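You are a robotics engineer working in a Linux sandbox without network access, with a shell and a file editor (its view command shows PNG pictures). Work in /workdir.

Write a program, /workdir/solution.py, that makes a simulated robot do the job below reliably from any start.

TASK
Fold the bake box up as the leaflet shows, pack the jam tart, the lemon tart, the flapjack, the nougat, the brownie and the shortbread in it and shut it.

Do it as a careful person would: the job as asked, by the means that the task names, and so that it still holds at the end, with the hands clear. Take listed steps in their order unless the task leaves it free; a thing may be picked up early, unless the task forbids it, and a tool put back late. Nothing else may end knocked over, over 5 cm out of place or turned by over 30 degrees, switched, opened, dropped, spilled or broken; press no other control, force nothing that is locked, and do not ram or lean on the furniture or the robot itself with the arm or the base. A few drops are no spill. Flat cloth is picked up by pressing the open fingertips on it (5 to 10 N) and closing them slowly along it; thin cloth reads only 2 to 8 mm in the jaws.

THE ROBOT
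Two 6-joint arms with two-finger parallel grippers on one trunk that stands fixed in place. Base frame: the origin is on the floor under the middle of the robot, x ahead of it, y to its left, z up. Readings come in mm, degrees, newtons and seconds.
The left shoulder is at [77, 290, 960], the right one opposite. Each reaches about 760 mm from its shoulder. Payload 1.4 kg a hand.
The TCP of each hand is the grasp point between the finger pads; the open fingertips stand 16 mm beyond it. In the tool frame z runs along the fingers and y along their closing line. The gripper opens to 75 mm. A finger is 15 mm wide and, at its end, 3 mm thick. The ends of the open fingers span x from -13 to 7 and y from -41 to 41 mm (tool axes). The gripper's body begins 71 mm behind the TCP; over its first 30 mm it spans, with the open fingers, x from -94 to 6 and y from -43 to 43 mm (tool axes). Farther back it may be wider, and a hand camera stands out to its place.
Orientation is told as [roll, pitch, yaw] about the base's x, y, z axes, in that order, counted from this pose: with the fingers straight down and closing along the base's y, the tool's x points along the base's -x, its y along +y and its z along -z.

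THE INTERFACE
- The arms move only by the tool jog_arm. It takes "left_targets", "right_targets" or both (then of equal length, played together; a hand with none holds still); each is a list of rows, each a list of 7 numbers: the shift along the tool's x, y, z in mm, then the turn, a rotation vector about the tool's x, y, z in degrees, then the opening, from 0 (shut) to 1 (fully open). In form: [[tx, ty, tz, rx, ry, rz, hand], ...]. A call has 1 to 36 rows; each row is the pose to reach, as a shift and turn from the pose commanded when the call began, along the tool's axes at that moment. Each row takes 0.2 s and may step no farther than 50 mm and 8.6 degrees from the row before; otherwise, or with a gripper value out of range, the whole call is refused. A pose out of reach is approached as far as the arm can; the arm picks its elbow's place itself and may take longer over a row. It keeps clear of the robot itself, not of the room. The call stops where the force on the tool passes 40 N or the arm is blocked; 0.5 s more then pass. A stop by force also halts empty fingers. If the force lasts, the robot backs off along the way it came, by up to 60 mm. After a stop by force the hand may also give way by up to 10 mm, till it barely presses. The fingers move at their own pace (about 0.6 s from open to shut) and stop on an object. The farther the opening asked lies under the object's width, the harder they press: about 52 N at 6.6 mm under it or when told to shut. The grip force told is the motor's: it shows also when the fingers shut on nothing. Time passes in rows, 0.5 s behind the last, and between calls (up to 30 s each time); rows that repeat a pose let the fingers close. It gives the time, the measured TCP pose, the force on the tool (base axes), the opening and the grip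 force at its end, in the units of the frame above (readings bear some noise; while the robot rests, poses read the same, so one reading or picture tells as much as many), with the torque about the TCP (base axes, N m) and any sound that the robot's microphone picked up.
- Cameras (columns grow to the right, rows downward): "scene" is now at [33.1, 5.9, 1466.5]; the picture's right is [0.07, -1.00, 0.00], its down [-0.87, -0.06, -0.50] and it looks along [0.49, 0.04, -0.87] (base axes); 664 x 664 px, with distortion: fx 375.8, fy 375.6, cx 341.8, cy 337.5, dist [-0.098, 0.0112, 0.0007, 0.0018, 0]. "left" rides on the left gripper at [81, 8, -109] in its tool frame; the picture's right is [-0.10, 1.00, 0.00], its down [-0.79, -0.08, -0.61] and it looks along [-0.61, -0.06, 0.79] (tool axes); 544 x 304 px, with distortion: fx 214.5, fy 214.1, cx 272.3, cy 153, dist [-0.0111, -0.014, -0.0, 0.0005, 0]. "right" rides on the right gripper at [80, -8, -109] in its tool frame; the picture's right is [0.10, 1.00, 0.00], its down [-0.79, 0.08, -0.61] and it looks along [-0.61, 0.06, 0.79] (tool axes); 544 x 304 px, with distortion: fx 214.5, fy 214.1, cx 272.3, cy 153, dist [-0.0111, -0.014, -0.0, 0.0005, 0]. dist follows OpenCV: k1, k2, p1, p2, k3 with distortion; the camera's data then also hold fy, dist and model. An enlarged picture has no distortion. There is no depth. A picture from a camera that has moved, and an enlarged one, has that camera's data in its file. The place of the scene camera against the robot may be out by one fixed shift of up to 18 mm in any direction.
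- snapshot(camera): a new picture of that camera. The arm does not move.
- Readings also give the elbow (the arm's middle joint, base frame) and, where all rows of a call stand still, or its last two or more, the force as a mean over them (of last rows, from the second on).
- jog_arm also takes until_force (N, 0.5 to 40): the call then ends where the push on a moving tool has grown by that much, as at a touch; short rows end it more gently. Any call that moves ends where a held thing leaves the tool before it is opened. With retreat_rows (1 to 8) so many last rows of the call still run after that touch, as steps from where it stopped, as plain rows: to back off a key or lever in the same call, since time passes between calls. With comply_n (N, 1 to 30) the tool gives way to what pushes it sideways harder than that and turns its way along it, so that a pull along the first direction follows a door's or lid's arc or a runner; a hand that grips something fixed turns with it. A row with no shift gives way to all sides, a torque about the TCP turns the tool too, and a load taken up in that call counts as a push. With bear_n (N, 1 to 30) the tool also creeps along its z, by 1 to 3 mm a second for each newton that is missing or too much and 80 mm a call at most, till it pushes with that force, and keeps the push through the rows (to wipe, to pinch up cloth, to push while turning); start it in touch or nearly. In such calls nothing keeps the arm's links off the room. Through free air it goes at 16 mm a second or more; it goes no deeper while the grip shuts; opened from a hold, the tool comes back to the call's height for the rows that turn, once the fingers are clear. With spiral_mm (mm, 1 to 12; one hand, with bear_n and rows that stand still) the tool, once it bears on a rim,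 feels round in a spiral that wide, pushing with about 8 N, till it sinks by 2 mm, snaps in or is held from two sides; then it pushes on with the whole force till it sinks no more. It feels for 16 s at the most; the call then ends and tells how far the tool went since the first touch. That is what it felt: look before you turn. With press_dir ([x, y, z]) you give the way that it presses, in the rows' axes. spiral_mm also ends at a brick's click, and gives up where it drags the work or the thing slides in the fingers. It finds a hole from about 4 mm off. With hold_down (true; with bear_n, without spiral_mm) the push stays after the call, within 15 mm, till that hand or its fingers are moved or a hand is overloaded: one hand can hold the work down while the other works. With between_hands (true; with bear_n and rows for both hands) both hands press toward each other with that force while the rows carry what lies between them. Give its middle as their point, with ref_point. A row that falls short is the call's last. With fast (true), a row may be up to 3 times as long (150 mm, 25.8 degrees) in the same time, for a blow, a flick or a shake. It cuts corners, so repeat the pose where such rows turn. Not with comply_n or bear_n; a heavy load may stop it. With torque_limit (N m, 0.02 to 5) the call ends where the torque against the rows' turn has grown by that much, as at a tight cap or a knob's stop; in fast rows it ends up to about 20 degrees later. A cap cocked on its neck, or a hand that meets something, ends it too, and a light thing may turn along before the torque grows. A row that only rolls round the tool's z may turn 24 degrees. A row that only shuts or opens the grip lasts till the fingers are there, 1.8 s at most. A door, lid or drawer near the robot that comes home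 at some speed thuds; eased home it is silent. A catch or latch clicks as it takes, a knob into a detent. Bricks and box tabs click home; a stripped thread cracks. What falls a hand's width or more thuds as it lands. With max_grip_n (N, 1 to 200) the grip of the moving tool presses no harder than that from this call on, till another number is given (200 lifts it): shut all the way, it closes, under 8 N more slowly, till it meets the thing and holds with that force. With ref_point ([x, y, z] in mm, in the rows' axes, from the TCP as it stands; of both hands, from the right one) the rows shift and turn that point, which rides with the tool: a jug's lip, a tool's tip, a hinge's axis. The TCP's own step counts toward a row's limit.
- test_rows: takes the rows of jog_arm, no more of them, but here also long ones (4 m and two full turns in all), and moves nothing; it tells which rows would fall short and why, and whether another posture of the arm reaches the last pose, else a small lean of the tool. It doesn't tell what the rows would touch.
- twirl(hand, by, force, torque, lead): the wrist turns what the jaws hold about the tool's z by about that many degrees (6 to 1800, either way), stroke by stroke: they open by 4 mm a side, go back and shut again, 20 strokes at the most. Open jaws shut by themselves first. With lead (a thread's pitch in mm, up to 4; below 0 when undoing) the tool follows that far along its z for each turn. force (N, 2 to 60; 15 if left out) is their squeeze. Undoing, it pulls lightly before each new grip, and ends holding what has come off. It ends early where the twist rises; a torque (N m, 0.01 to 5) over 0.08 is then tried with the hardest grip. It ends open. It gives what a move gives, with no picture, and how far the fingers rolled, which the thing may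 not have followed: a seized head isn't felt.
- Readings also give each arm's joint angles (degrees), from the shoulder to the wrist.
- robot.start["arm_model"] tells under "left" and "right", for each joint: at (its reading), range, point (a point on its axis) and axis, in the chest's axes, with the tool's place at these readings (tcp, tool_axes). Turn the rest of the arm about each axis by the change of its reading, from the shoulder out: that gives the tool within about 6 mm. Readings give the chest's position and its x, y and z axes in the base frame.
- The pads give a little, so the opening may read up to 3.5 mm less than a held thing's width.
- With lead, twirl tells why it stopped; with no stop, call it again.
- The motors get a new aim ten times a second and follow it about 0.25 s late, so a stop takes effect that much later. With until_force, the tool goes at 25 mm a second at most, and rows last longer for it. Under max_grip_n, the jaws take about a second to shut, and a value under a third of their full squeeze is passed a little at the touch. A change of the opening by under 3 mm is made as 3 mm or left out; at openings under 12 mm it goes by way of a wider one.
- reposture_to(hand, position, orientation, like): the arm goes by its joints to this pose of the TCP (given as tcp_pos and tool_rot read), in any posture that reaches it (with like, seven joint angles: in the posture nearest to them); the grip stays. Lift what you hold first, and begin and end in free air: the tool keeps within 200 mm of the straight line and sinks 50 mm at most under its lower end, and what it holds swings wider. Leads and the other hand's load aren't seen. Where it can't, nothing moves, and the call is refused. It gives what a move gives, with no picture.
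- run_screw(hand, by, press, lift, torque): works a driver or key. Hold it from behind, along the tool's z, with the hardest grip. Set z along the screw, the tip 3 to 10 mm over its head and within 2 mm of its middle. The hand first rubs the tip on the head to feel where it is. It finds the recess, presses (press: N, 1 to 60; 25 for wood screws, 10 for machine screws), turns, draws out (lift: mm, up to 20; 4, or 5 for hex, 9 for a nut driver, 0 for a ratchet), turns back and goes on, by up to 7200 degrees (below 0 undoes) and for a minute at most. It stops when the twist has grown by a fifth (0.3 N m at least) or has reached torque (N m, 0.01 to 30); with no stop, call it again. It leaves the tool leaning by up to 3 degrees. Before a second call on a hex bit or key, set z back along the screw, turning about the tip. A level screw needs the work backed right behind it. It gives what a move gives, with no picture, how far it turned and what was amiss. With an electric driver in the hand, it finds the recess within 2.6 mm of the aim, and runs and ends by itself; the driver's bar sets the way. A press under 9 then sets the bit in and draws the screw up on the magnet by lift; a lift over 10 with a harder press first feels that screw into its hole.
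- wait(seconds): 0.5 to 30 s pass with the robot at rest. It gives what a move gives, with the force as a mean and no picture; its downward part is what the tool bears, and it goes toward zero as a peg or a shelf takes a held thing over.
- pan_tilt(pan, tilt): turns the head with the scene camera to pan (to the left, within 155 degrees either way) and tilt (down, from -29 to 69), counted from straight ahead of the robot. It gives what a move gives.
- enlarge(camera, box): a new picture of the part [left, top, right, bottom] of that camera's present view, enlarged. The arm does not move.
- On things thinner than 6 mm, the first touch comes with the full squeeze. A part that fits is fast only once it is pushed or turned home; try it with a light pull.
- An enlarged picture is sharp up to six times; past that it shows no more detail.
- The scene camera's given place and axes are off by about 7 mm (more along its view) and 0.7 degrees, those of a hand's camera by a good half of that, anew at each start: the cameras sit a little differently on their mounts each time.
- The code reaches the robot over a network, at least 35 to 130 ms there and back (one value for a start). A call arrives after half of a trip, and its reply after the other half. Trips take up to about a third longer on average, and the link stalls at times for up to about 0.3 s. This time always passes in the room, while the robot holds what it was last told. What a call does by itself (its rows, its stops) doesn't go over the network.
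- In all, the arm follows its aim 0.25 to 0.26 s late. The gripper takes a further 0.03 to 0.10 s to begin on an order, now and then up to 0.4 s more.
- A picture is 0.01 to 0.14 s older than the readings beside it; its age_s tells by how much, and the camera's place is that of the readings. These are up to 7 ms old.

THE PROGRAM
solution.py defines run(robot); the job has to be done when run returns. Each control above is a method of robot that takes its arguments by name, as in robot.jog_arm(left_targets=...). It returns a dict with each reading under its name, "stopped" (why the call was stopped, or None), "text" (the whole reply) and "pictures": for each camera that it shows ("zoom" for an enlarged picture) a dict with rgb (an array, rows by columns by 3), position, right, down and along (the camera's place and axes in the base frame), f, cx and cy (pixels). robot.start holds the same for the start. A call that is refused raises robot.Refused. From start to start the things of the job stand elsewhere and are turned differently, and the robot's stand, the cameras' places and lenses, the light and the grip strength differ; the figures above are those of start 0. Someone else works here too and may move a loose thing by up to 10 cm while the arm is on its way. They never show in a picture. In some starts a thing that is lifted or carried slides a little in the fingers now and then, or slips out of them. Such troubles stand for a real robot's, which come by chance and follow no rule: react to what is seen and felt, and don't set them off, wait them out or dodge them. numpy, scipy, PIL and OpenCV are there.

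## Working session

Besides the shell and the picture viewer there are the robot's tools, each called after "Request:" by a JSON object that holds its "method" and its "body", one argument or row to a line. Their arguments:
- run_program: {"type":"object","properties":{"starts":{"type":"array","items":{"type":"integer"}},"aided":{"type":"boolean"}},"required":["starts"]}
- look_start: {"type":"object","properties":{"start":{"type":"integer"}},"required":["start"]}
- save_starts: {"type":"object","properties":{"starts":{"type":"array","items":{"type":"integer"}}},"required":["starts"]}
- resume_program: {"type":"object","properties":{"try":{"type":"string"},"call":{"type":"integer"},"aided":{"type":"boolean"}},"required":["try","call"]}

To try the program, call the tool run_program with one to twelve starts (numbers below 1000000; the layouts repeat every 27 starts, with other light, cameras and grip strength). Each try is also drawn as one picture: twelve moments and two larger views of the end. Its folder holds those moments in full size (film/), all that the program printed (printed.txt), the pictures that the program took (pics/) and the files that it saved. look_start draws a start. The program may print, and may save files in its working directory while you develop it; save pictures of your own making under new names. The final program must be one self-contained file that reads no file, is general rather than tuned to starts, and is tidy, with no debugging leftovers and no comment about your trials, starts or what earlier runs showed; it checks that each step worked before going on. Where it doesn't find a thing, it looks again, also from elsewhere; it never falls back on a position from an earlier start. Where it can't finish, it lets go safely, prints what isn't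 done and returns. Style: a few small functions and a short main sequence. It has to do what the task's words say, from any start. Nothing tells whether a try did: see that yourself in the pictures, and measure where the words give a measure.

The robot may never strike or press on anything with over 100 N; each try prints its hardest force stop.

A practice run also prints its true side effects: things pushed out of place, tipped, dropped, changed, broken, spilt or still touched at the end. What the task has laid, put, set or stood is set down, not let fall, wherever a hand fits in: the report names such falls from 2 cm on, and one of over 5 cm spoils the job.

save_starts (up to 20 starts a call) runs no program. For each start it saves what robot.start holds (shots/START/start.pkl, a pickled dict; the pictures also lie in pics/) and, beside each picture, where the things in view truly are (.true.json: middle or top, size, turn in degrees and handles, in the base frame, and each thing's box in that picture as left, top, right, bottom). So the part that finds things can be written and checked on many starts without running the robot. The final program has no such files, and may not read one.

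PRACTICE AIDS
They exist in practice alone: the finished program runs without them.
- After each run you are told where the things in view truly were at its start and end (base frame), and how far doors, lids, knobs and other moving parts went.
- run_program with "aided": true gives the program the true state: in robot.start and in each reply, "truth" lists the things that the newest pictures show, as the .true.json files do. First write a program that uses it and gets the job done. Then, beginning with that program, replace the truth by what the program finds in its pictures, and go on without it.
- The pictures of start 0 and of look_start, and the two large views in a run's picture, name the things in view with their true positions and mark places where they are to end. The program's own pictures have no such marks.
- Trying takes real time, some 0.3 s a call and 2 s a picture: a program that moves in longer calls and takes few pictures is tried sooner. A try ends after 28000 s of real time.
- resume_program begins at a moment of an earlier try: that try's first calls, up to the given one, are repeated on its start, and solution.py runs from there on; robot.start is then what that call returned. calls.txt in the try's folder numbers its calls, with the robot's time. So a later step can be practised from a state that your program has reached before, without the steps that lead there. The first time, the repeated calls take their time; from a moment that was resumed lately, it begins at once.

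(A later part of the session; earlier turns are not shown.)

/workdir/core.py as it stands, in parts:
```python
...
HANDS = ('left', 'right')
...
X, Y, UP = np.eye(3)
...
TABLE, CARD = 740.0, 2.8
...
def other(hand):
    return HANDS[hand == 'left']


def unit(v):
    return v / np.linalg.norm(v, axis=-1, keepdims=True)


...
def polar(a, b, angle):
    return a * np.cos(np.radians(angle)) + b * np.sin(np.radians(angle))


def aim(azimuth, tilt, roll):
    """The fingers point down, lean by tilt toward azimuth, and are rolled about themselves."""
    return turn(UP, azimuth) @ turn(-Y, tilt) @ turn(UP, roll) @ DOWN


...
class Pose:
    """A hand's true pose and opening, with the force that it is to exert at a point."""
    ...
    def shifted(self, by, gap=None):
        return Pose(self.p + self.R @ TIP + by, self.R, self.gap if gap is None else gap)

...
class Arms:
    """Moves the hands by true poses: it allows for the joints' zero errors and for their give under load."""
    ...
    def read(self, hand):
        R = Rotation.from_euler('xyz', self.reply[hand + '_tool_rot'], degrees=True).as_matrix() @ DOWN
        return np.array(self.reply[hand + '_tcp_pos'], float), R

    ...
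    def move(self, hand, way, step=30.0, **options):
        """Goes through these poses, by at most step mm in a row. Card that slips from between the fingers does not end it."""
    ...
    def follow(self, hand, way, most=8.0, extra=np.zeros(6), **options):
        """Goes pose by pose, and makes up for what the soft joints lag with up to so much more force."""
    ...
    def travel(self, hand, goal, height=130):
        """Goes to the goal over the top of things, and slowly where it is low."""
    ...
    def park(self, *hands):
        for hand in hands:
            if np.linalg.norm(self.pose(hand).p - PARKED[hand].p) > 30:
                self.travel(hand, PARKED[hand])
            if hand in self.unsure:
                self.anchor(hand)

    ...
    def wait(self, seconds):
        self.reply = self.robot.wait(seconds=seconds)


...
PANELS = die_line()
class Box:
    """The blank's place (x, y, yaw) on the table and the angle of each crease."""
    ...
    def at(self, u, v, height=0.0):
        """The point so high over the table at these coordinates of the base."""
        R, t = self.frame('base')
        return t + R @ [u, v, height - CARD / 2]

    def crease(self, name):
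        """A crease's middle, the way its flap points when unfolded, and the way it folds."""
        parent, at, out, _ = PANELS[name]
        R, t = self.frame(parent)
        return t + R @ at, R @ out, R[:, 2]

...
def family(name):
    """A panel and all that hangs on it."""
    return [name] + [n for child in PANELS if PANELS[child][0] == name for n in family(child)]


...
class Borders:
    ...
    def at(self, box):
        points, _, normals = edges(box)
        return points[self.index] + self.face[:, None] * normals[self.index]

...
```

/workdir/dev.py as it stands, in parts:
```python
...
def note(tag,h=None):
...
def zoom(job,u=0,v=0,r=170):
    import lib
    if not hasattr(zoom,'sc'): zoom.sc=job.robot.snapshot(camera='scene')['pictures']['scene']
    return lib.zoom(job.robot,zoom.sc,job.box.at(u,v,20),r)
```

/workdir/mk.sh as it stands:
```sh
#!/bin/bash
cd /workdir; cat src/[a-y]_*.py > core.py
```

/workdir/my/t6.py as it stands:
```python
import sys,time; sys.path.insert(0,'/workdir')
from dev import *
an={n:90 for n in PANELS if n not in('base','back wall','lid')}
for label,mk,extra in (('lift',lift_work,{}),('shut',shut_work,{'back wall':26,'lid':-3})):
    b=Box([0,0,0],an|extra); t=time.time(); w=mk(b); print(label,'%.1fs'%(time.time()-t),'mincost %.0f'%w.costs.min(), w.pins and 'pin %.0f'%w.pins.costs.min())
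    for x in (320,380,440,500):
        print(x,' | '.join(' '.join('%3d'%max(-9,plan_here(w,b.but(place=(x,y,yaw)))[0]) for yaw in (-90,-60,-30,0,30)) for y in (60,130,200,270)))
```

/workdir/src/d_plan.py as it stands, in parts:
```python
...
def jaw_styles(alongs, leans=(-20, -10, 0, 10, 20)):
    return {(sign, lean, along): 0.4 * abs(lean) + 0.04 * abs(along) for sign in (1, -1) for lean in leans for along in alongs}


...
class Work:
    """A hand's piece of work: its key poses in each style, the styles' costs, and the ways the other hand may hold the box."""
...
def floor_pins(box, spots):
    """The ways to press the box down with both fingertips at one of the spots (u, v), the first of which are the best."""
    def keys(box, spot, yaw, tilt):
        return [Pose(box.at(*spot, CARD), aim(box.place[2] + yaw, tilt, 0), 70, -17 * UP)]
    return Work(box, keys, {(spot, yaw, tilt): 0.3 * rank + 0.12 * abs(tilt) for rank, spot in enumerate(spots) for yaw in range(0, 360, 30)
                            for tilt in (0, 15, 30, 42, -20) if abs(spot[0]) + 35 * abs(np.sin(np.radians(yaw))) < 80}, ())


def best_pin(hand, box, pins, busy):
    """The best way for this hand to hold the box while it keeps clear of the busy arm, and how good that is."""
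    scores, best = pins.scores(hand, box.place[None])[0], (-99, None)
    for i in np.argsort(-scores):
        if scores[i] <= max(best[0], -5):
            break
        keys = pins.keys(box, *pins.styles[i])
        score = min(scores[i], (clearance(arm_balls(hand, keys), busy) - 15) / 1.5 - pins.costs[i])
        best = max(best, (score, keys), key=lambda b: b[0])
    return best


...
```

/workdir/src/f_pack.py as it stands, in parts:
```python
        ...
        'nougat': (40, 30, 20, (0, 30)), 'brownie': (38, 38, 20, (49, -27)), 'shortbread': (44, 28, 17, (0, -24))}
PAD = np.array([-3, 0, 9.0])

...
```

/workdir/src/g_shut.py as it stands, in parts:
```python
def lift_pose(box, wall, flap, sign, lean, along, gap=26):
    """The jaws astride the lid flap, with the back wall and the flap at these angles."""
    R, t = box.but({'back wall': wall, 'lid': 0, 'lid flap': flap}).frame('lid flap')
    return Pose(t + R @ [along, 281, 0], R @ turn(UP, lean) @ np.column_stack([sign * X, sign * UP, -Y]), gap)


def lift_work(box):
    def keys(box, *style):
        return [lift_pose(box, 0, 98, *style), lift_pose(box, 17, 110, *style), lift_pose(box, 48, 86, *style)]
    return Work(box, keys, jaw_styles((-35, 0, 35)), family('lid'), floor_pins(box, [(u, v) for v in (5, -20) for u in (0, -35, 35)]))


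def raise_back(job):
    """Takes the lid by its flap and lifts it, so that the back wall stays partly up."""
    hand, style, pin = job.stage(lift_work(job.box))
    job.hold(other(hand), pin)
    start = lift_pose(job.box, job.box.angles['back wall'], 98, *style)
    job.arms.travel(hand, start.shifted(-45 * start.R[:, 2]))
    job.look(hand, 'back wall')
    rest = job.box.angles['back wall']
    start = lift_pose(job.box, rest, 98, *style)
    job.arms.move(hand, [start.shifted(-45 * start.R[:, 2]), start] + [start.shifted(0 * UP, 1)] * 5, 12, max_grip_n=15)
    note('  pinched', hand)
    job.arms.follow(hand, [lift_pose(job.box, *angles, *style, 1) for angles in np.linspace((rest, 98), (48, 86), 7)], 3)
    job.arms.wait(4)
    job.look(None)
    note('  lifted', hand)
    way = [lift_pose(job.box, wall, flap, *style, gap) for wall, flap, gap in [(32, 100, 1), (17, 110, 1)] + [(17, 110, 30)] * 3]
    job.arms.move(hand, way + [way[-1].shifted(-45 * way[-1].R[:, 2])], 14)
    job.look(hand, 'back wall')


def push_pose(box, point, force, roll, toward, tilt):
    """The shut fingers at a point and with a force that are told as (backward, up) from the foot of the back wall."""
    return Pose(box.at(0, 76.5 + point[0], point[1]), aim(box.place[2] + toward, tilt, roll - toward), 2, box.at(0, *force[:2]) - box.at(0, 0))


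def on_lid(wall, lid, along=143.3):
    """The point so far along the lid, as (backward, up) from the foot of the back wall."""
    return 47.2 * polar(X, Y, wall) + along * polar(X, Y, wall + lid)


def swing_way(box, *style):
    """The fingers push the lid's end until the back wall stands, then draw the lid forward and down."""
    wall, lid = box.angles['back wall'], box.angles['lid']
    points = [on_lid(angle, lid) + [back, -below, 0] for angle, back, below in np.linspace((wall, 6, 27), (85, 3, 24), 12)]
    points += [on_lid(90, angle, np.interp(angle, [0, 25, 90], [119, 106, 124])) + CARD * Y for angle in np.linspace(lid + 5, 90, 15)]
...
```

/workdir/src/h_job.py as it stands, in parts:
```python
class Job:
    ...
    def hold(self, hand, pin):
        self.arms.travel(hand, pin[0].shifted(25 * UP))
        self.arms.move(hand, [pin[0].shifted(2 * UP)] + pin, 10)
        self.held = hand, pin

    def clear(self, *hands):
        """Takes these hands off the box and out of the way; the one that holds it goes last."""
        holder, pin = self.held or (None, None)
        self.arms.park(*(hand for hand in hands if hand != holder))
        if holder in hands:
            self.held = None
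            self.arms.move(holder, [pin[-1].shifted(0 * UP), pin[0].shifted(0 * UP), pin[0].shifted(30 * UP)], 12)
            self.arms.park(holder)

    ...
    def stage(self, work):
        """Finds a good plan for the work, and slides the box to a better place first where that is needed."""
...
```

Request:
{"method": "resume_program", "body": {
  "try": "054_start18",
  "call": 339,
  "aided": true
}}

```text
start 18: the program ran to its end; ended at 1137 s after 150 calls; force stops 0; side effects: flapjack was let fall 3 cm into its place; picture: runs/058_start18/film.png
truly, at the start (base frame, mm): bake box middle [405.0, 189.0, 741.0], turned -89.0 degrees; jam tart middle [385.0, -54.0, 752.0], turned -176.0 degrees; bake box inside top [407.0, 189.0, 743.0], turned -89.0 degrees; lemon tart middle [309.0, -53.0, 752.0], turned 172.0 degrees; flapjack middle [384.0, -129.0, 753.0], turned -177.0 degrees; nougat middle [308.0, -128.0, 754.0], turned 176.0 degrees; brownie middle [383.0, -204.0, 754.0], turned -173.0 degrees; shortbread middle [307.0, -203.0, 752.0], turned 174.0 degrees; baking tray middle [346.0, -129.0, 744.0], turned 179.0 degrees; bake box right front ear middle [304.0, 72.0, 741.0], turned to -0.0 degrees (shut 90.0, open 0.0); bake box front wall middle [305.0, 187.0, 741.0], turned to -0.0 degrees (shut 90.0, open 0.0); bake box right side middle [407.0, 73.0, 741.0], turned to 0.0 degrees (shut 90.0, open 0.0); bake box wall top middle [278.0, 186.0, 741.0], turned to -0.0 degrees (shut 90.0, open 0.0); bake box inner wall middle [251.0, 186.0, 741.0], turned to 0.0 degrees (shut 90.0, open 0.0); bake box right back ear middle [507.0, 75.0, 741.0], turned to 0.0 degrees (shut 90.0, open 0.0); bake box left front ear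 middle [300.0, 302.0, 741.0], turned to -0.0 degrees (shut 90.0, open 0.0)
truly, at the end (base frame, mm): bake box middle [398.0, 139.0, 741.0], turned -21.0 degrees; jam tart middle [357.0, 187.0, 751.0], turned 160.0 degrees; bake box inside top [399.0, 141.0, 743.0], turned -21.0 degrees; lemon tart middle [451.0, 151.0, 751.0], turned 159.0 degrees; flapjack middle [383.0, -129.0, 753.0], turned -177.0 degrees; nougat middle [414.0, 167.0, 753.0], turned -111.0 degrees; brownie middle [437.0, 99.0, 753.0], turned -112.0 degrees; shortbread middle [395.0, 119.0, 751.0], turned -111.0 degrees; bake box left lid wing middle [342.0, 233.0, 845.0], turned to 93.7 degrees (shut 90.0, open 0.0); bake box lid flap middle [415.0, 184.0, 907.0], turned to 101.0 degrees (shut 90.0, open 0.0); bake box lid middle [428.0, 219.0, 847.0], turned to 54.9 degrees (shut 90.0, open 0.0); bake box left back ear middle [363.0, 231.0, 765.0], turned to 88.2 degrees (shut 90.0, open 0.0); bake box left side middle [312.0, 171.0, 765.0], turned to 89.7 degrees (shut 90.0, open 0.0); bake box back wall middle [430.0, 224.0, 760.0], turned to 51.4 degrees (shut 90.0, open 0.0); baking tray middle [346.0, -135.0, 744.0], turned 179.0 degrees; bake box right lid wing middle [502.0, 172.0, 845.0], turned to 95.6 degrees (shut 90.0, open 0.0)
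truly, parts that move: bake box right front ear turns from 90 (shut) to 0 (open) degrees: -0 at the start, -0 to -0 on the way, -0 at the end; bake box front wall turns from 90 (shut) to 0 (open) degrees: -0 at the start, -0 to 89.4 on the way, 89.4 at the end; bake box right side turns from 90 (shut) to 0 (open) degrees: 0 at the start, 0 to 89.7 on the way, 89.7 at the end; bake box wall top turns from 90 (shut) to 0 (open) degrees: -0 at the start, -0 to 94.6 on the way, 94.5 at the end; bake box inner wall turns from 90 (shut) to 0 (open) degrees: 0 at the start, 0 to 84.6 on the way, 84.6 at the end; bake box right back ear turns from 90 (shut) to 0 (open) degrees: 0 at the start, 0 to 88.9 on the way, 88.9 at the end; bake box left front ear turns from 90 (shut) to 0 (open) degrees: -0 at the start, -0 to 89.6 on the way, 89.6 at the end; bake box left lid wing turns from 90 (shut) to 0 (open) degrees: 93.9 at the start, 93.7 to 93.9 on the way, 93.7 at the end
874   look LLW 94 LBE 90 LF 101 LS 90 RBE 89 RLW 96 [307 206 -29   0] 
874 plan 18 left (-1, 0, 0)   
890   look [-1.5  0.1 -0.8] IW 84 FW 89 WT 95 RS 90  
894   pinched LF 98  g 2.5 f 18
906   look LF 82 LID 12  
906   lifted   g 2.5 f 17
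910   look LF 101 LID -0  
924   look BW 15 [308 208 -29   0] 
924 plan 11 -> 25 [array([390., 150., -20.]), 'left', ('right side', 1, 0)]   
932   look [-3.   0.4 -2.2] LFE 90  
941   slid  [396 146 -20   0] g 2.8 f 9
944   look   
944 plan 25 left (0, 15)   
955   took jam tart (180, 15)   g 35.2 f 6
959   look [-0.4  1.3 -0.3]   
962   put   g 35.2 f 5
965 plan 25 left (0, 15)   
976   took lemon tart (180, 15)   g 36.1 f 5
979   look [-1.2  0.8 -2.5]   
982   put   g 36.1 f 5
985 plan 25 left (270, 15)   
994   took flapjack (180, 25)   g 33.4 f 2
997 STOP stopped in row 7 (left hand): the held thing left the tool; the commanded pose is now the    g 0.0 f 28
1003   look [-0.2  0.5 -0.1]   
1006   put   g 0.0 f 27
1009 plan 25 left (0, 15)   
1019   took nougat (90, 15)   g 34.0 f 7
1024   look [-2.1  0.7 -1.8]   
1027   put   g 34.0 f 7
1030 plan 25 left (0, 15)   
1040   took brownie (90, 35)   g 32.7 f 7
1045   look [-2.8  1.7 -2.4]   
1048   put   g 32.4 f 6
1051 plan 25 left (0, 15)   
1061   took shortbread (90, 25)   g 38.4 f 5
1066   look [-0.4  0.8 -2.3]   
1069   put   g 38.4 f 5
1076   look   
1076 plan 17 left (330, -60, 30)   
1091   look [-0.2 -1.4 -1.3]   
1093   look   
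1095   look LID 3 [396 143 -20   0] 
1097   look LID 5 [391 129 -19   0] 
1099   look LID 8 [389 122 -19   0] 
1100   look LID 12  
1102   look   
1104   look   
1106   look LID 10  
1107   look LID 17  
1109   look LID 31  
1110   look LID 44  
1112   look LID 60  
1114   look LID 76  
1115   look LID 92  
1117   press 6   g 2.1 f 0
1119   press 12   g 2.1 f 0
1120   press 20   g 1.8 f 0
1136   look LID 55 BW 51 [398 139 -21   0] 
{'B': 0, 'FW': 89, 'WT': 94, 'IW': 85, 'BW': 51, 'LID': 55, 'LF': 101, 'LS': 90, 'LFE': 90, 'LBE': 88, 'LLW': 94, 'RS': 90, 'RFE': 90, 'RBE': 89, 'RLW': 96}
```

```bash
cd /workdir; ./mont.py 58 'pics/*zoom.png@-8:' -w 480 -c 4
```

```text
/workdir/runs/058_start18 8
```

View /workdir/my/v.jpg

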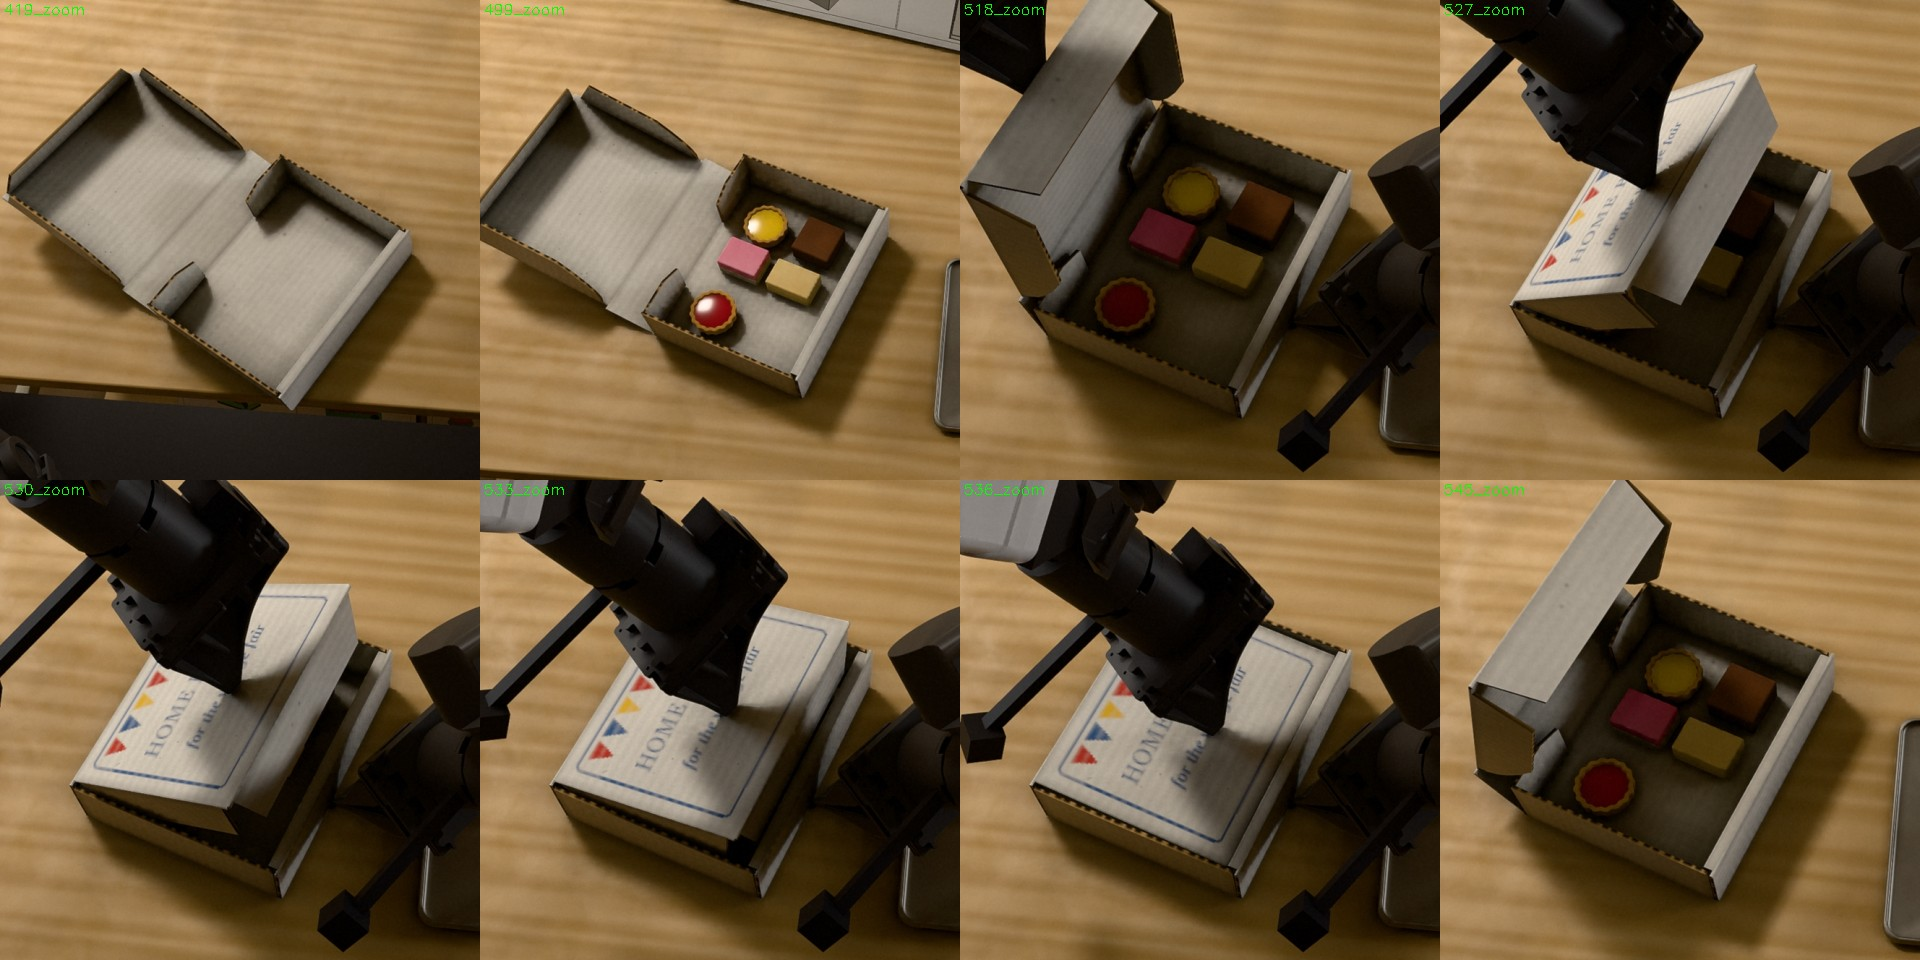

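```bash
cd /workdir; cp solution.py my/exp_shut.py; cat > solution.py <<'EOF'
import sys; sys.path.insert(0,'/workdir')
from dev import *
def run(robot):
    A=Arms(robot); A.park(*HANDS)
    robot.enlarge(camera='scene',box=[250,40,350,140]);robot.enlarge(camera='scene',box=[260,50,470,240]); robot.enlarge(camera='scene',box=[340,100,460,230]); robot.enlarge(camera='scene',box=[260,100,380,230])
EOF
```

```text
(no output)
```

Request:
{"method": "run_program", "body": {
  "starts": [18]
}}

```text
start 18: the program ran to its end; ended at 9 s after 8 calls; force stops 0; side effects: none; picture: runs/059_start18/film.png
truly, at the start (base frame, mm): bake box middle [405.0, 189.0, 741.0], turned -89.0 degrees; jam tart middle [385.0, -54.0, 752.0], turned -176.0 degrees; bake box inside top [407.0, 189.0, 743.0], turned -89.0 degrees; lemon tart middle [309.0, -53.0, 752.0], turned 172.0 degrees; flapjack middle [384.0, -129.0, 753.0], turned -177.0 degrees; nougat middle [308.0, -128.0, 754.0], turned 176.0 degrees; brownie middle [383.0, -204.0, 754.0], turned -173.0 degrees; shortbread middle [307.0, -203.0, 752.0], turned 174.0 degrees; baking tray middle [346.0, -129.0, 744.0], turned 179.0 degrees; bake box right front ear middle [304.0, 72.0, 741.0], turned to -0.0 degrees (shut 90.0, open 0.0); bake box front wall middle [305.0, 187.0, 741.0], turned to -0.0 degrees (shut 90.0, open 0.0); bake box right side middle [407.0, 73.0, 741.0], turned to 0.0 degrees (shut 90.0, open 0.0); bake box wall top middle [278.0, 186.0, 741.0], turned to -0.0 degrees (shut 90.0, open 0.0); bake box inner wall middle [251.0, 186.0, 741.0], turned to 0.0 degrees (shut 90.0, open 0.0); bake box right back ear middle [507.0, 75.0, 741.0], turned to 0.0 degrees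 (shut 90.0, open 0.0); bake box left front ear middle [300.0, 302.0, 741.0], turned to -0.0 degrees (shut 90.0, open 0.0)
truly, at the end (base frame, mm): bake box middle [405.0, 189.0, 741.0], turned -89.0 degrees; jam tart middle [385.0, -54.0, 752.0], turned -176.0 degrees; bake box inside top [407.0, 189.0, 743.0], turned -89.0 degrees; lemon tart middle [309.0, -53.0, 752.0], turned 172.0 degrees; flapjack middle [384.0, -129.0, 753.0], turned -177.0 degrees; nougat middle [308.0, -128.0, 754.0], turned 176.0 degrees; brownie middle [383.0, -204.0, 754.0], turned -173.0 degrees; shortbread middle [307.0, -203.0, 752.0], turned 174.0 degrees; bake box left front ear middle [300.0, 302.0, 741.0], turned to -0.0 degrees (shut 90.0, open 0.0); bake box left side middle [403.0, 304.0, 741.0], turned to 0.0 degrees (shut 90.0, open 0.0); bake box inner wall middle [251.0, 186.0, 741.0], turned to 0.0 degrees (shut 90.0, open 0.0); bake box wall top middle [278.0, 186.0, 741.0], turned to -0.0 degrees (shut 90.0, open 0.0); bake box front wall middle [305.0, 187.0, 741.0], turned to -0.0 degrees (shut 90.0, open 0.0); baking tray middle [346.0, -129.0, 744.0], turned 179.0 degrees; bake box left back ear middle [502.0, 305.0, 741.0], turned to 0.0 degrees (shut 90.0, open 0.0)
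truly, parts that move: bake box right front ear turns from 90 (shut) to 0 (open) degrees: -0 at the start, -0 to -0 on the way, -0 at the end; bake box front wall turns from 90 (shut) to 0 (open) degrees: -0 at the start, -0 to -0 on the way, -0 at the end; bake box right side turns from 90 (shut) to 0 (open) degrees: 0 at the start, 0 to 0 on the way, 0 at the end; bake box wall top turns from 90 (shut) to 0 (open) degrees: -0 at the start, -0 to -0 on the way, -0 at the end; bake box inner wall turns from 90 (shut) to 0 (open) degrees: 0 at the start, 0 to 0 on the way, 0 at the end; bake box right back ear turns from 90 (shut) to 0 (open) degrees: 0 at the start, 0 to 0 on the way, 0 at the end; bake box left front ear turns from 90 (shut) to 0 (open) degrees: -0 at the start, -0 to -0 on the way, -0 at the end; bake box left side turns from 90 (shut) to 0 (open) degrees: 0 at the start, 0 to 0 on the way, 0 at the end
```

```bash
cd /workdir; ./mont.py 59 'pics/*zoom.png@-3:' -w 660 -c 3
```

```text
/workdir/runs/059_start18 3
```

View /workdir/my/v.jpg

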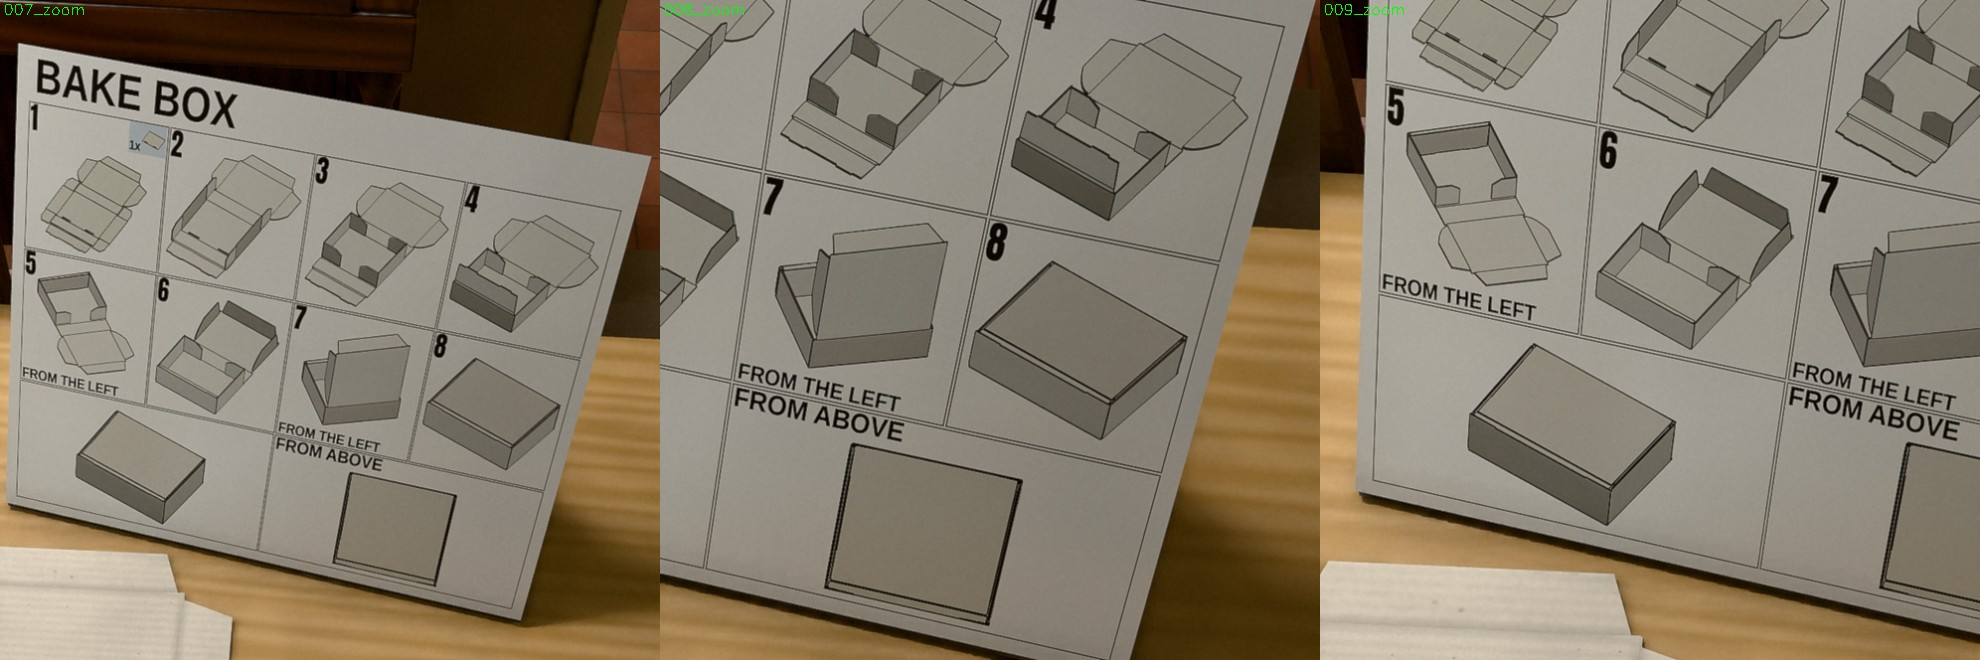

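```bash
cd /workdir; python3 - <<'EOF'
s=open('src/g_shut.py').read()
a=s.index("def lift_work"); 
s=s[:a]+'''def lift_work(box):
    def keys(box, *style):
        return [lift_pose(box, wall, 66, *style) for wall in (30, 0, 62)]
    return Work(box, keys, jaw_styles((-35, 0, 35)), family('lid'), floor_pins(box, [(u, v) for v in (5, -20) for u in (0, -35, 35)]))


def raise_back(job):
    """Takes the lid by its flap and lifts it, so that the back wall stays partly up."""
    hand, style, pin = job.stage(lift_work(job.box))
    job.hold(other(hand), pin)
    start = lift_pose(job.box, job.box.angles['back wall'], max(job.box.angles['lid flap'], 58), *style)
    job.arms.travel(hand, start.shifted(-45 * start.R[:, 2]))
    job.look(hand, 'back wall')
    rest = job.box.angles['back wall']
    start = lift_pose(job.box, rest, max(job.box.angles['lid flap'], 58), *style)
    job.arms.move(hand, [start.shifted(-45 * start.R[:, 2]), start] + [start.shifted(0 * UP, 1)] * 5, 12, max_grip_n=15)
    note('  pinched', hand)
    job.arms.follow(hand, [lift_pose(job.box, wall, 66, *style, 1) for wall in np.linspace(rest, 62, 7)], 3)
    job.arms.wait(4)
    note('  lifted', hand)
    way = [lift_pose(job.box, wall, 60, *style, gap) for wall, gap in [(42, 1), (24, 1)] + [(24, 30)] * 3]
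    job.arms.move(hand, way + [way[-1].shifted(-45 * way[-1].R[:, 2])], 14)
    job.look(hand, 'back wall')


def push_pose(box, point, axes, force=(0, 0)):
    """The shut fingers at a point and with a force that are told as (backward, up) from the foot of the back wall."""
    return Pose(box.at(0, 76.5 + point[0], point[1]), axes, 2, box.at(0, *force[:2]) - box.at(0, 0))


def on_lid(wall, lid, along=143.3):
    """The point so far along the lid, as (backward, up) from the foot of the back wall."""
    return 47.2 * polar(X, Y, wall) + along * polar(X, Y, wall + lid) + CARD / 2 * Y


def swing_way(box, axes):
    """The fingers push the lid's end until the back wall stands, then draw the lid forward until its wings are in."""
    wall, lid = box.angles['back wall'], box.angles['lid']
    points = [on_lid(angle, lid) + [back, -below, 0] for angle, back, below in np.linspace((wall, 10, 28), (85, 5, 25), 12)]
    points += [on_lid(90, angle, np.interp(angle, [0, 22, 58], [119, 98, 106])) for angle in np.linspace(lid + 5, 58, 10)]
    return [push_pose(box, points[0] + 35 * X, axes)] + [push_pose(box, point, axes, 1.2 * unit(np.cross(UP, point))) for point in points]


def tuck_pose(box, axes, lid, flap, force=0):
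    """The fingertips on the middle of the lid flap's outside."""
    point = on_lid(90, lid) + 22 * polar(X, Y, 90 + lid + flap) + 3.5 * polar(X, Y, lid + flap)
    return push_pose(box, point, axes, force * unit(47 * Y - point) - Y)


def prop(arms, hand, box, axes, wall, gap):
    """Stands the shut fingers on the table, this far outside the front or the back wall."""
    foot, out, _ = box.crease(wall)
    hull = Pose(0 * UP, axes, 2).hull()
    pose = Pose([*(foot + (gap + CARD / 2 - np.min(hull[hull[:, 2] < 55] @ out)) * out)[:2], TABLE], axes, 2, -14 * UP)
    arms.travel(hand, pose.shifted(22 * out + 10 * UP), 100)
    arms.follow(hand, [pose.shifted(6 * UP)] * 2, 2)
    arms.move(hand, [pose.shifted(0 * UP), pose], 10)
    return pose


def shut_work(box):
    def axes(box, roll, toward, tilt):
        return aim(box.place[2] + toward, tilt, roll - toward)

    def rear_keys(box, *style):
        return swing_way(box, axes(box, *style))[::11] + [push_pose(box, (35, 0), axes(box, *style))]

    def front_keys(box, *style):
        return [push_pose(box, point, axes(box, *style)) for point in ((-185, 0), (-140, 135), (-125, 50))]

    def overhang(style):
        return np.max(Pose(0 * UP, axes(Box((0, 0, 0)), *style), 2).hull() @ [0, 1, 0.06])
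    rear = {style: 0.2 * (30 - style[2]) + 0.08 * abs(style[1] + 90) for style in itertools.product(range(0, 360, 30), range(-150, -20, 30), (15, 30))}
    front = {style: 0.1 * abs(style[1] - 90) for style in itertools.product(range(0, 360, 15), range(50, 131, 20), (34, 41)) if overhang(style) < 18}
    return Work(box, rear_keys, rear, PANELS, Work(box, front_keys, front, PANELS))


def shut(job):
    """One hand swings the lid over; the other takes it by pressing on its flap, and bends that in. Each in turn props the box."""
    arms = job.arms
    rear, style, pin = job.stage(work := shut_work(job.box))
    front, front_axes, rear_axes = other(rear), pin.R, work.keys(job.box, *style)[0].R
    stand = prop(arms, front, job.box, front_axes, 'front wall', 0)
    arms.travel(rear, swing_way(job.box, rear_axes)[0], 200)
    job.look(rear)
    arms.move(rear, swing_way(job.box, rear_axes), 10)
    job.look(None); zoom(job)
    flap, out = job.box.angles['lid flap'], job.box.crease('front wall')[1]
    above = tuck_pose(job.box, front_axes, 58, flap).shifted(20 * UP)
    arms.move(front, [stand.shifted(0 * UP), stand.shifted(20 * UP + 25 * out), above.shifted(45 * out)], 12)
    job.look(front, 'lid', 'lid flap')
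    lid, flap = job.box.angles['lid'], job.box.angles['lid flap']
    arms.follow(front, [tuck_pose(job.box, front_axes, lid, flap).shifted(height * UP) for height in (20, 5)]
                + [tuck_pose(job.box, front_axes, lid + 4, flap + 5)], 2)
    job.look(None); zoom(job)
    job.held = rear, prop(arms, rear, job.box, rear_axes, 'back wall', -1)
    job.look(None); zoom(job)
    x = np.zeros(6)
    for angles in ((64, 75), (66, 92), (68, 108), (70, 112), (75, 112), (80, 110), (81, 110)):
        pose = tuck_pose(job.box, front_axes, *angles, max(0, angles[1] - flap) / 8)
        x = arms.follow(front, [pose], 5, x)
        job.look(None)
        note('%s %s' % (angles, arms.pose(front).p - pose.p))
        if angles[0] in (66, 70, 81):
            zoom(job)
    over = push_pose(job.box, (-128, 92), front_axes)
    arms.move(front, [pose.shifted(5 * UP + 5 * out), over.shifted(35 * out), over], 10)
    job.look(None)
    for force in (3, 8, 16):
        arms.move(front, [push_pose(job.box, (-130, 49), front_axes, (0, -force))] * 3, 8)
        job.look(None)
    zoom(job)
    arms.move(front, [push_pose(job.box, (-130, 49), front_axes), over], 10)
'''
open('src/g_shut.py','w').write(s)
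s=open('src/d_plan.py').read()
s=s.replace("best = max(best, (score, keys), key","best = max(best, (score, keys[0]), key")
open('src/d_plan.py','w').write(s)
s=open('src/h_job.py').read()
s=s.replace('''        self.arms.travel(hand, pin[0].shifted(25 * UP))
        self.arms.move(hand, [pin[0].shifted(2 * UP)] + pin, 10)
''','''        self.arms.travel(hand, pin.shifted(25 * UP))
        self.arms.move(hand, [pin.shifted(0 * UP), pin], 10)
''').replace("[pin[-1].shifted(0 * UP), pin[0].shifted(0 * UP), pin[0].shifted(30 * UP)]","[pin.shifted(0 * UP), pin.shifted(30 * UP)]")
open('src/h_job.py','w').write(s)
s=open('src/f_pack.py').read()
s=s.replace("PAD = np.array([-3, 0, 9.0])","PAD = np.array([-3, 0, 11.0])")
open('src/f_pack.py','w').write(s)
EOF
./mk.sh; sed -i "s/an={n:90 for n in PANELS if n not in('base','back wall','lid')}/an={n:90 for n in PANELS if n not in('base','back wall','lid')}|{'lid flap':56}/" my/t6.py; python3 my/t6.py; sed -n '255,285p' runs/054_start18/calls.txt | tr '\n' ';'
```

```text
lift 0.3s mincost 0 pin 0
320  -9  -9  19   7  -9 |  -9  -8  19  17  -9 |  -9  -9  17  22  -9 |  -9  -9   3   9  -9
380  -9  -9  19  13  -9 |  -9  -9  17  17  -9 |  -9  -9   6  19  -9 |  -9  -9  -9  -9  -9
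440  -9  -9  14  11  -9 |  -9  -9  -7  13  -9 |  -9  -9  -9   8  -4 |  -9  -9  -9  -9  -2
500  -9  -9  -9  12  -9 |  -9  -9  -9   5  -8 |  -9  -9  -9  -9  -9 |  -9  -9  -9  -9  -9
shut 0.5s mincost 0 pin 0
320  -9  -9  -9  -1  -9 |  -9  -9  -9   7  -9 |  -9   0  -9   3  -9 |  -9  -9  -9   8  -9
380  -9  -9   8  20   5 |  -9  -9   8  -1   5 |  -9  -9   0  19   5 |  -9  -9   0  12   7
440  -9  -9   0  -1  -1 |  -9  -9   0  19  -6 |  -9  -9   0  18  -5 |  -9  -9  -9  11  -9
500  -9  -9   0  19  -4 |  -9  -9  -9  17  -9 |  -9  -9  -9  -1  -9 |  -9  -9  -9   0  -9
255 669.1 s jog_arm;256 669.2 s snapshot;257 671.6 s jog_arm;258 673.2 s jog_arm;259 679.0 s jog_arm;260 680.8 s jog_arm;261 682.0 s jog_arm;262 682.0 s snapshot;263 684.6 s jog_arm;264 686.3 s jog_arm;265 692.1 s jog_arm;266 693.9 s jog_arm;267 695.1 s jog_arm;268 695.1 s snapshot;269 697.8 s jog_arm;270 699.4 s jog_arm;271 704.8 s jog_arm;272 707.0 s jog_arm;273 708.2 s jog_arm;274 708.3 s snapshot;275 710.7 s jog_arm;276 712.7 s jog_arm;277 715.9 s jog_arm;278 721.5 s wait;279 724.1 s jog_arm;280 725.1 s jog_arm;281 725.2 s snapshot;282 731.6 s jog_arm;283 731.7 s snapshot;284 736.5 s jog_arm;285 739.7 s jog_arm;
```

```bash
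cd /workdir; ls; wc -l src/*.py dev.py; cat mk.sh; cat dev.py
```

```text
__pycache__
core.py
dev.py
lib.py
mk.sh
mont.py
my
pics
runs
shots
solution.py
src
start0
vis.py
  290 src/a_arm.py
   88 src/b_box.py
  164 src/c_see.py
  125 src/d_plan.py
  220 src/e_fold.py
   57 src/f_pack.py
  121 src/g_shut.py
   57 src/h_job.py
   57 dev.py
 1179 total
#!/bin/bash
cd /workdir; cat src/[a-y]_*.py > core.py
import core
from core import *
import pickle,os
np.set_printoptions(precision=1, suppress=True, linewidth=200)
ZERO={18:{'left':[-0.6,0.6,-0.6,0.7,0.8,4.5],'right':[0.75,-0.9,1.65,-2.4,-0.75,0.35]},2:{'left':[0,2.2,-1.3,1.9,2,.1],'right':[-.8,1.5,-.8,.7,1.7,.4]}}
def truth(r): return {t['name']: t for t in r.get('truth', [])}
def tangles(r): return {n[9:]: t['now'] for n, t in truth(r).items() if 'now' in t}
SHORT={n:''.join(w[0] for w in n.split()).upper() for n in PANELS}; SHORT['lid']='LID'
class D: job=None; last={}; place=None; n=0
def note(tag,h=None):
    A=D.job.arms; an=tangles(A.reply); t=truth(A.reply)
    ch=' '.join('%s %.0f'%(SHORT[n],a) for n,a in an.items() if abs(a-D.last.get(n,0))>1.5)
    D.last.update({n:a for n,a in an.items() if abs(a-D.last.get(n,0))>1.5})
    pl=''
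    if 'bake box' in t:
        b=t['bake box']; p=np.array([*b['centre'][:2],b['yaw'],b['tilt']])
        if D.place is None or np.abs(p-D.place).max()>1.5: D.place=p; pl=str(p.astype(int))
    snd=[l for l in A.reply['text'].split('\n') if 'sound' in l or 'hear' in l or 'click' in l]
    print('%3.0f'%A.reply['time_s'],tag,ch,pl,'' if h is None else 'g %.1f f %.0f'%(A.gap(h),A.reply[h+'_finger_force']),flush=True)
core.note=note
def true_box(job,r):
    t=truth(r); b=t.get('bake box')
    job.box=job.box.but(tangles(r),[*b['centre'][:2],b['yaw']] if b else None)
def true_look(job,hand=None,*names):
    r=job.robot.snapshot(camera=hand or 'scene'); true_box(job,job.arms.reply); true_box(job,r)
    pickle.dump(dict(hand=hand,names=names,reply={k:v for k,v in job.arms.reply.items() if k!='pictures'},pic={k:v for k,v in r['pictures'][hand or 'scene'].items()},place=job.box.place,angles=job.box.angles),open('look%03d.pkl'%D.n,'wb')); D.n+=1
    A=job.arms; g=getattr(A,'goal',None); A.goal=None
    note('  look'+(' %s'%(A.pose(hand).p-g.p) if g and hand else ''))
def true_food(job,hand=None,name=None):
    r=job.robot.snapshot(camera=hand or 'scene')
    for n,t in truth(r).items():
        if n in FOOD: job.food[n]=np.array([*t['centre'][:2],t['centre'][2]-FOOD[n][2]/2,t['yaw']])
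    pickle.dump(dict(hand=hand,name=name,reply={k:v for k,v in job.arms.reply.items() if k!='pictures'},pic=dict(r['pictures'][hand or 'scene']),food=job.food),open('food%03d.pkl'%D.n,'wb')); D.n+=1
def listen(robot):
    jog=robot.jog_arm
    def wrapped(**kw):
        r=jog(**kw)
        for l in r['text'].split('\n'):
            if any(w in l for w in ('sound','hear','click','thud')): print('   ',l[:150])
        return r
    robot.jog_arm=wrapped
def begin(robot,layout=None):
    listen(robot)
    if 'left_tcp_pos' not in robot.start: robot.start=robot.wait(seconds=.5)
    job=D.job=Job(robot); job.box=Box([0,0,0]); true_box(job,robot.start)
    if layout is None: layout=18 if job.box.place[2]<-60 else 2
    job.arms.zero={h:np.array(ZERO[layout][h]) for h in HANDS}
    tray,edge={18:((346,-129,179),195),2:((414,-180,-143),245)}[layout]
    def floor(p):
        d=np.abs((p-tray[:2])@turn(UP,tray[2])[:2,:2])-[85,120]
        return np.minimum(np.minimum(np.linalg.norm(np.maximum(d,0),axis=-1)-25,p[...,0]-edge+10),720-p[...,0])
    job.floor=floor; Job.look=true_look; Job.look_at_food=true_food; job.food={}; core.zoom=zoom
    return job
def zoom(job,u=0,v=0,r=170):
    import lib
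    if not hasattr(zoom,'sc'): zoom.sc=job.robot.snapshot(camera='scene')['pictures']['scene']
    return lib.zoom(job.robot,zoom.sc,job.box.at(u,v,20),r)
```

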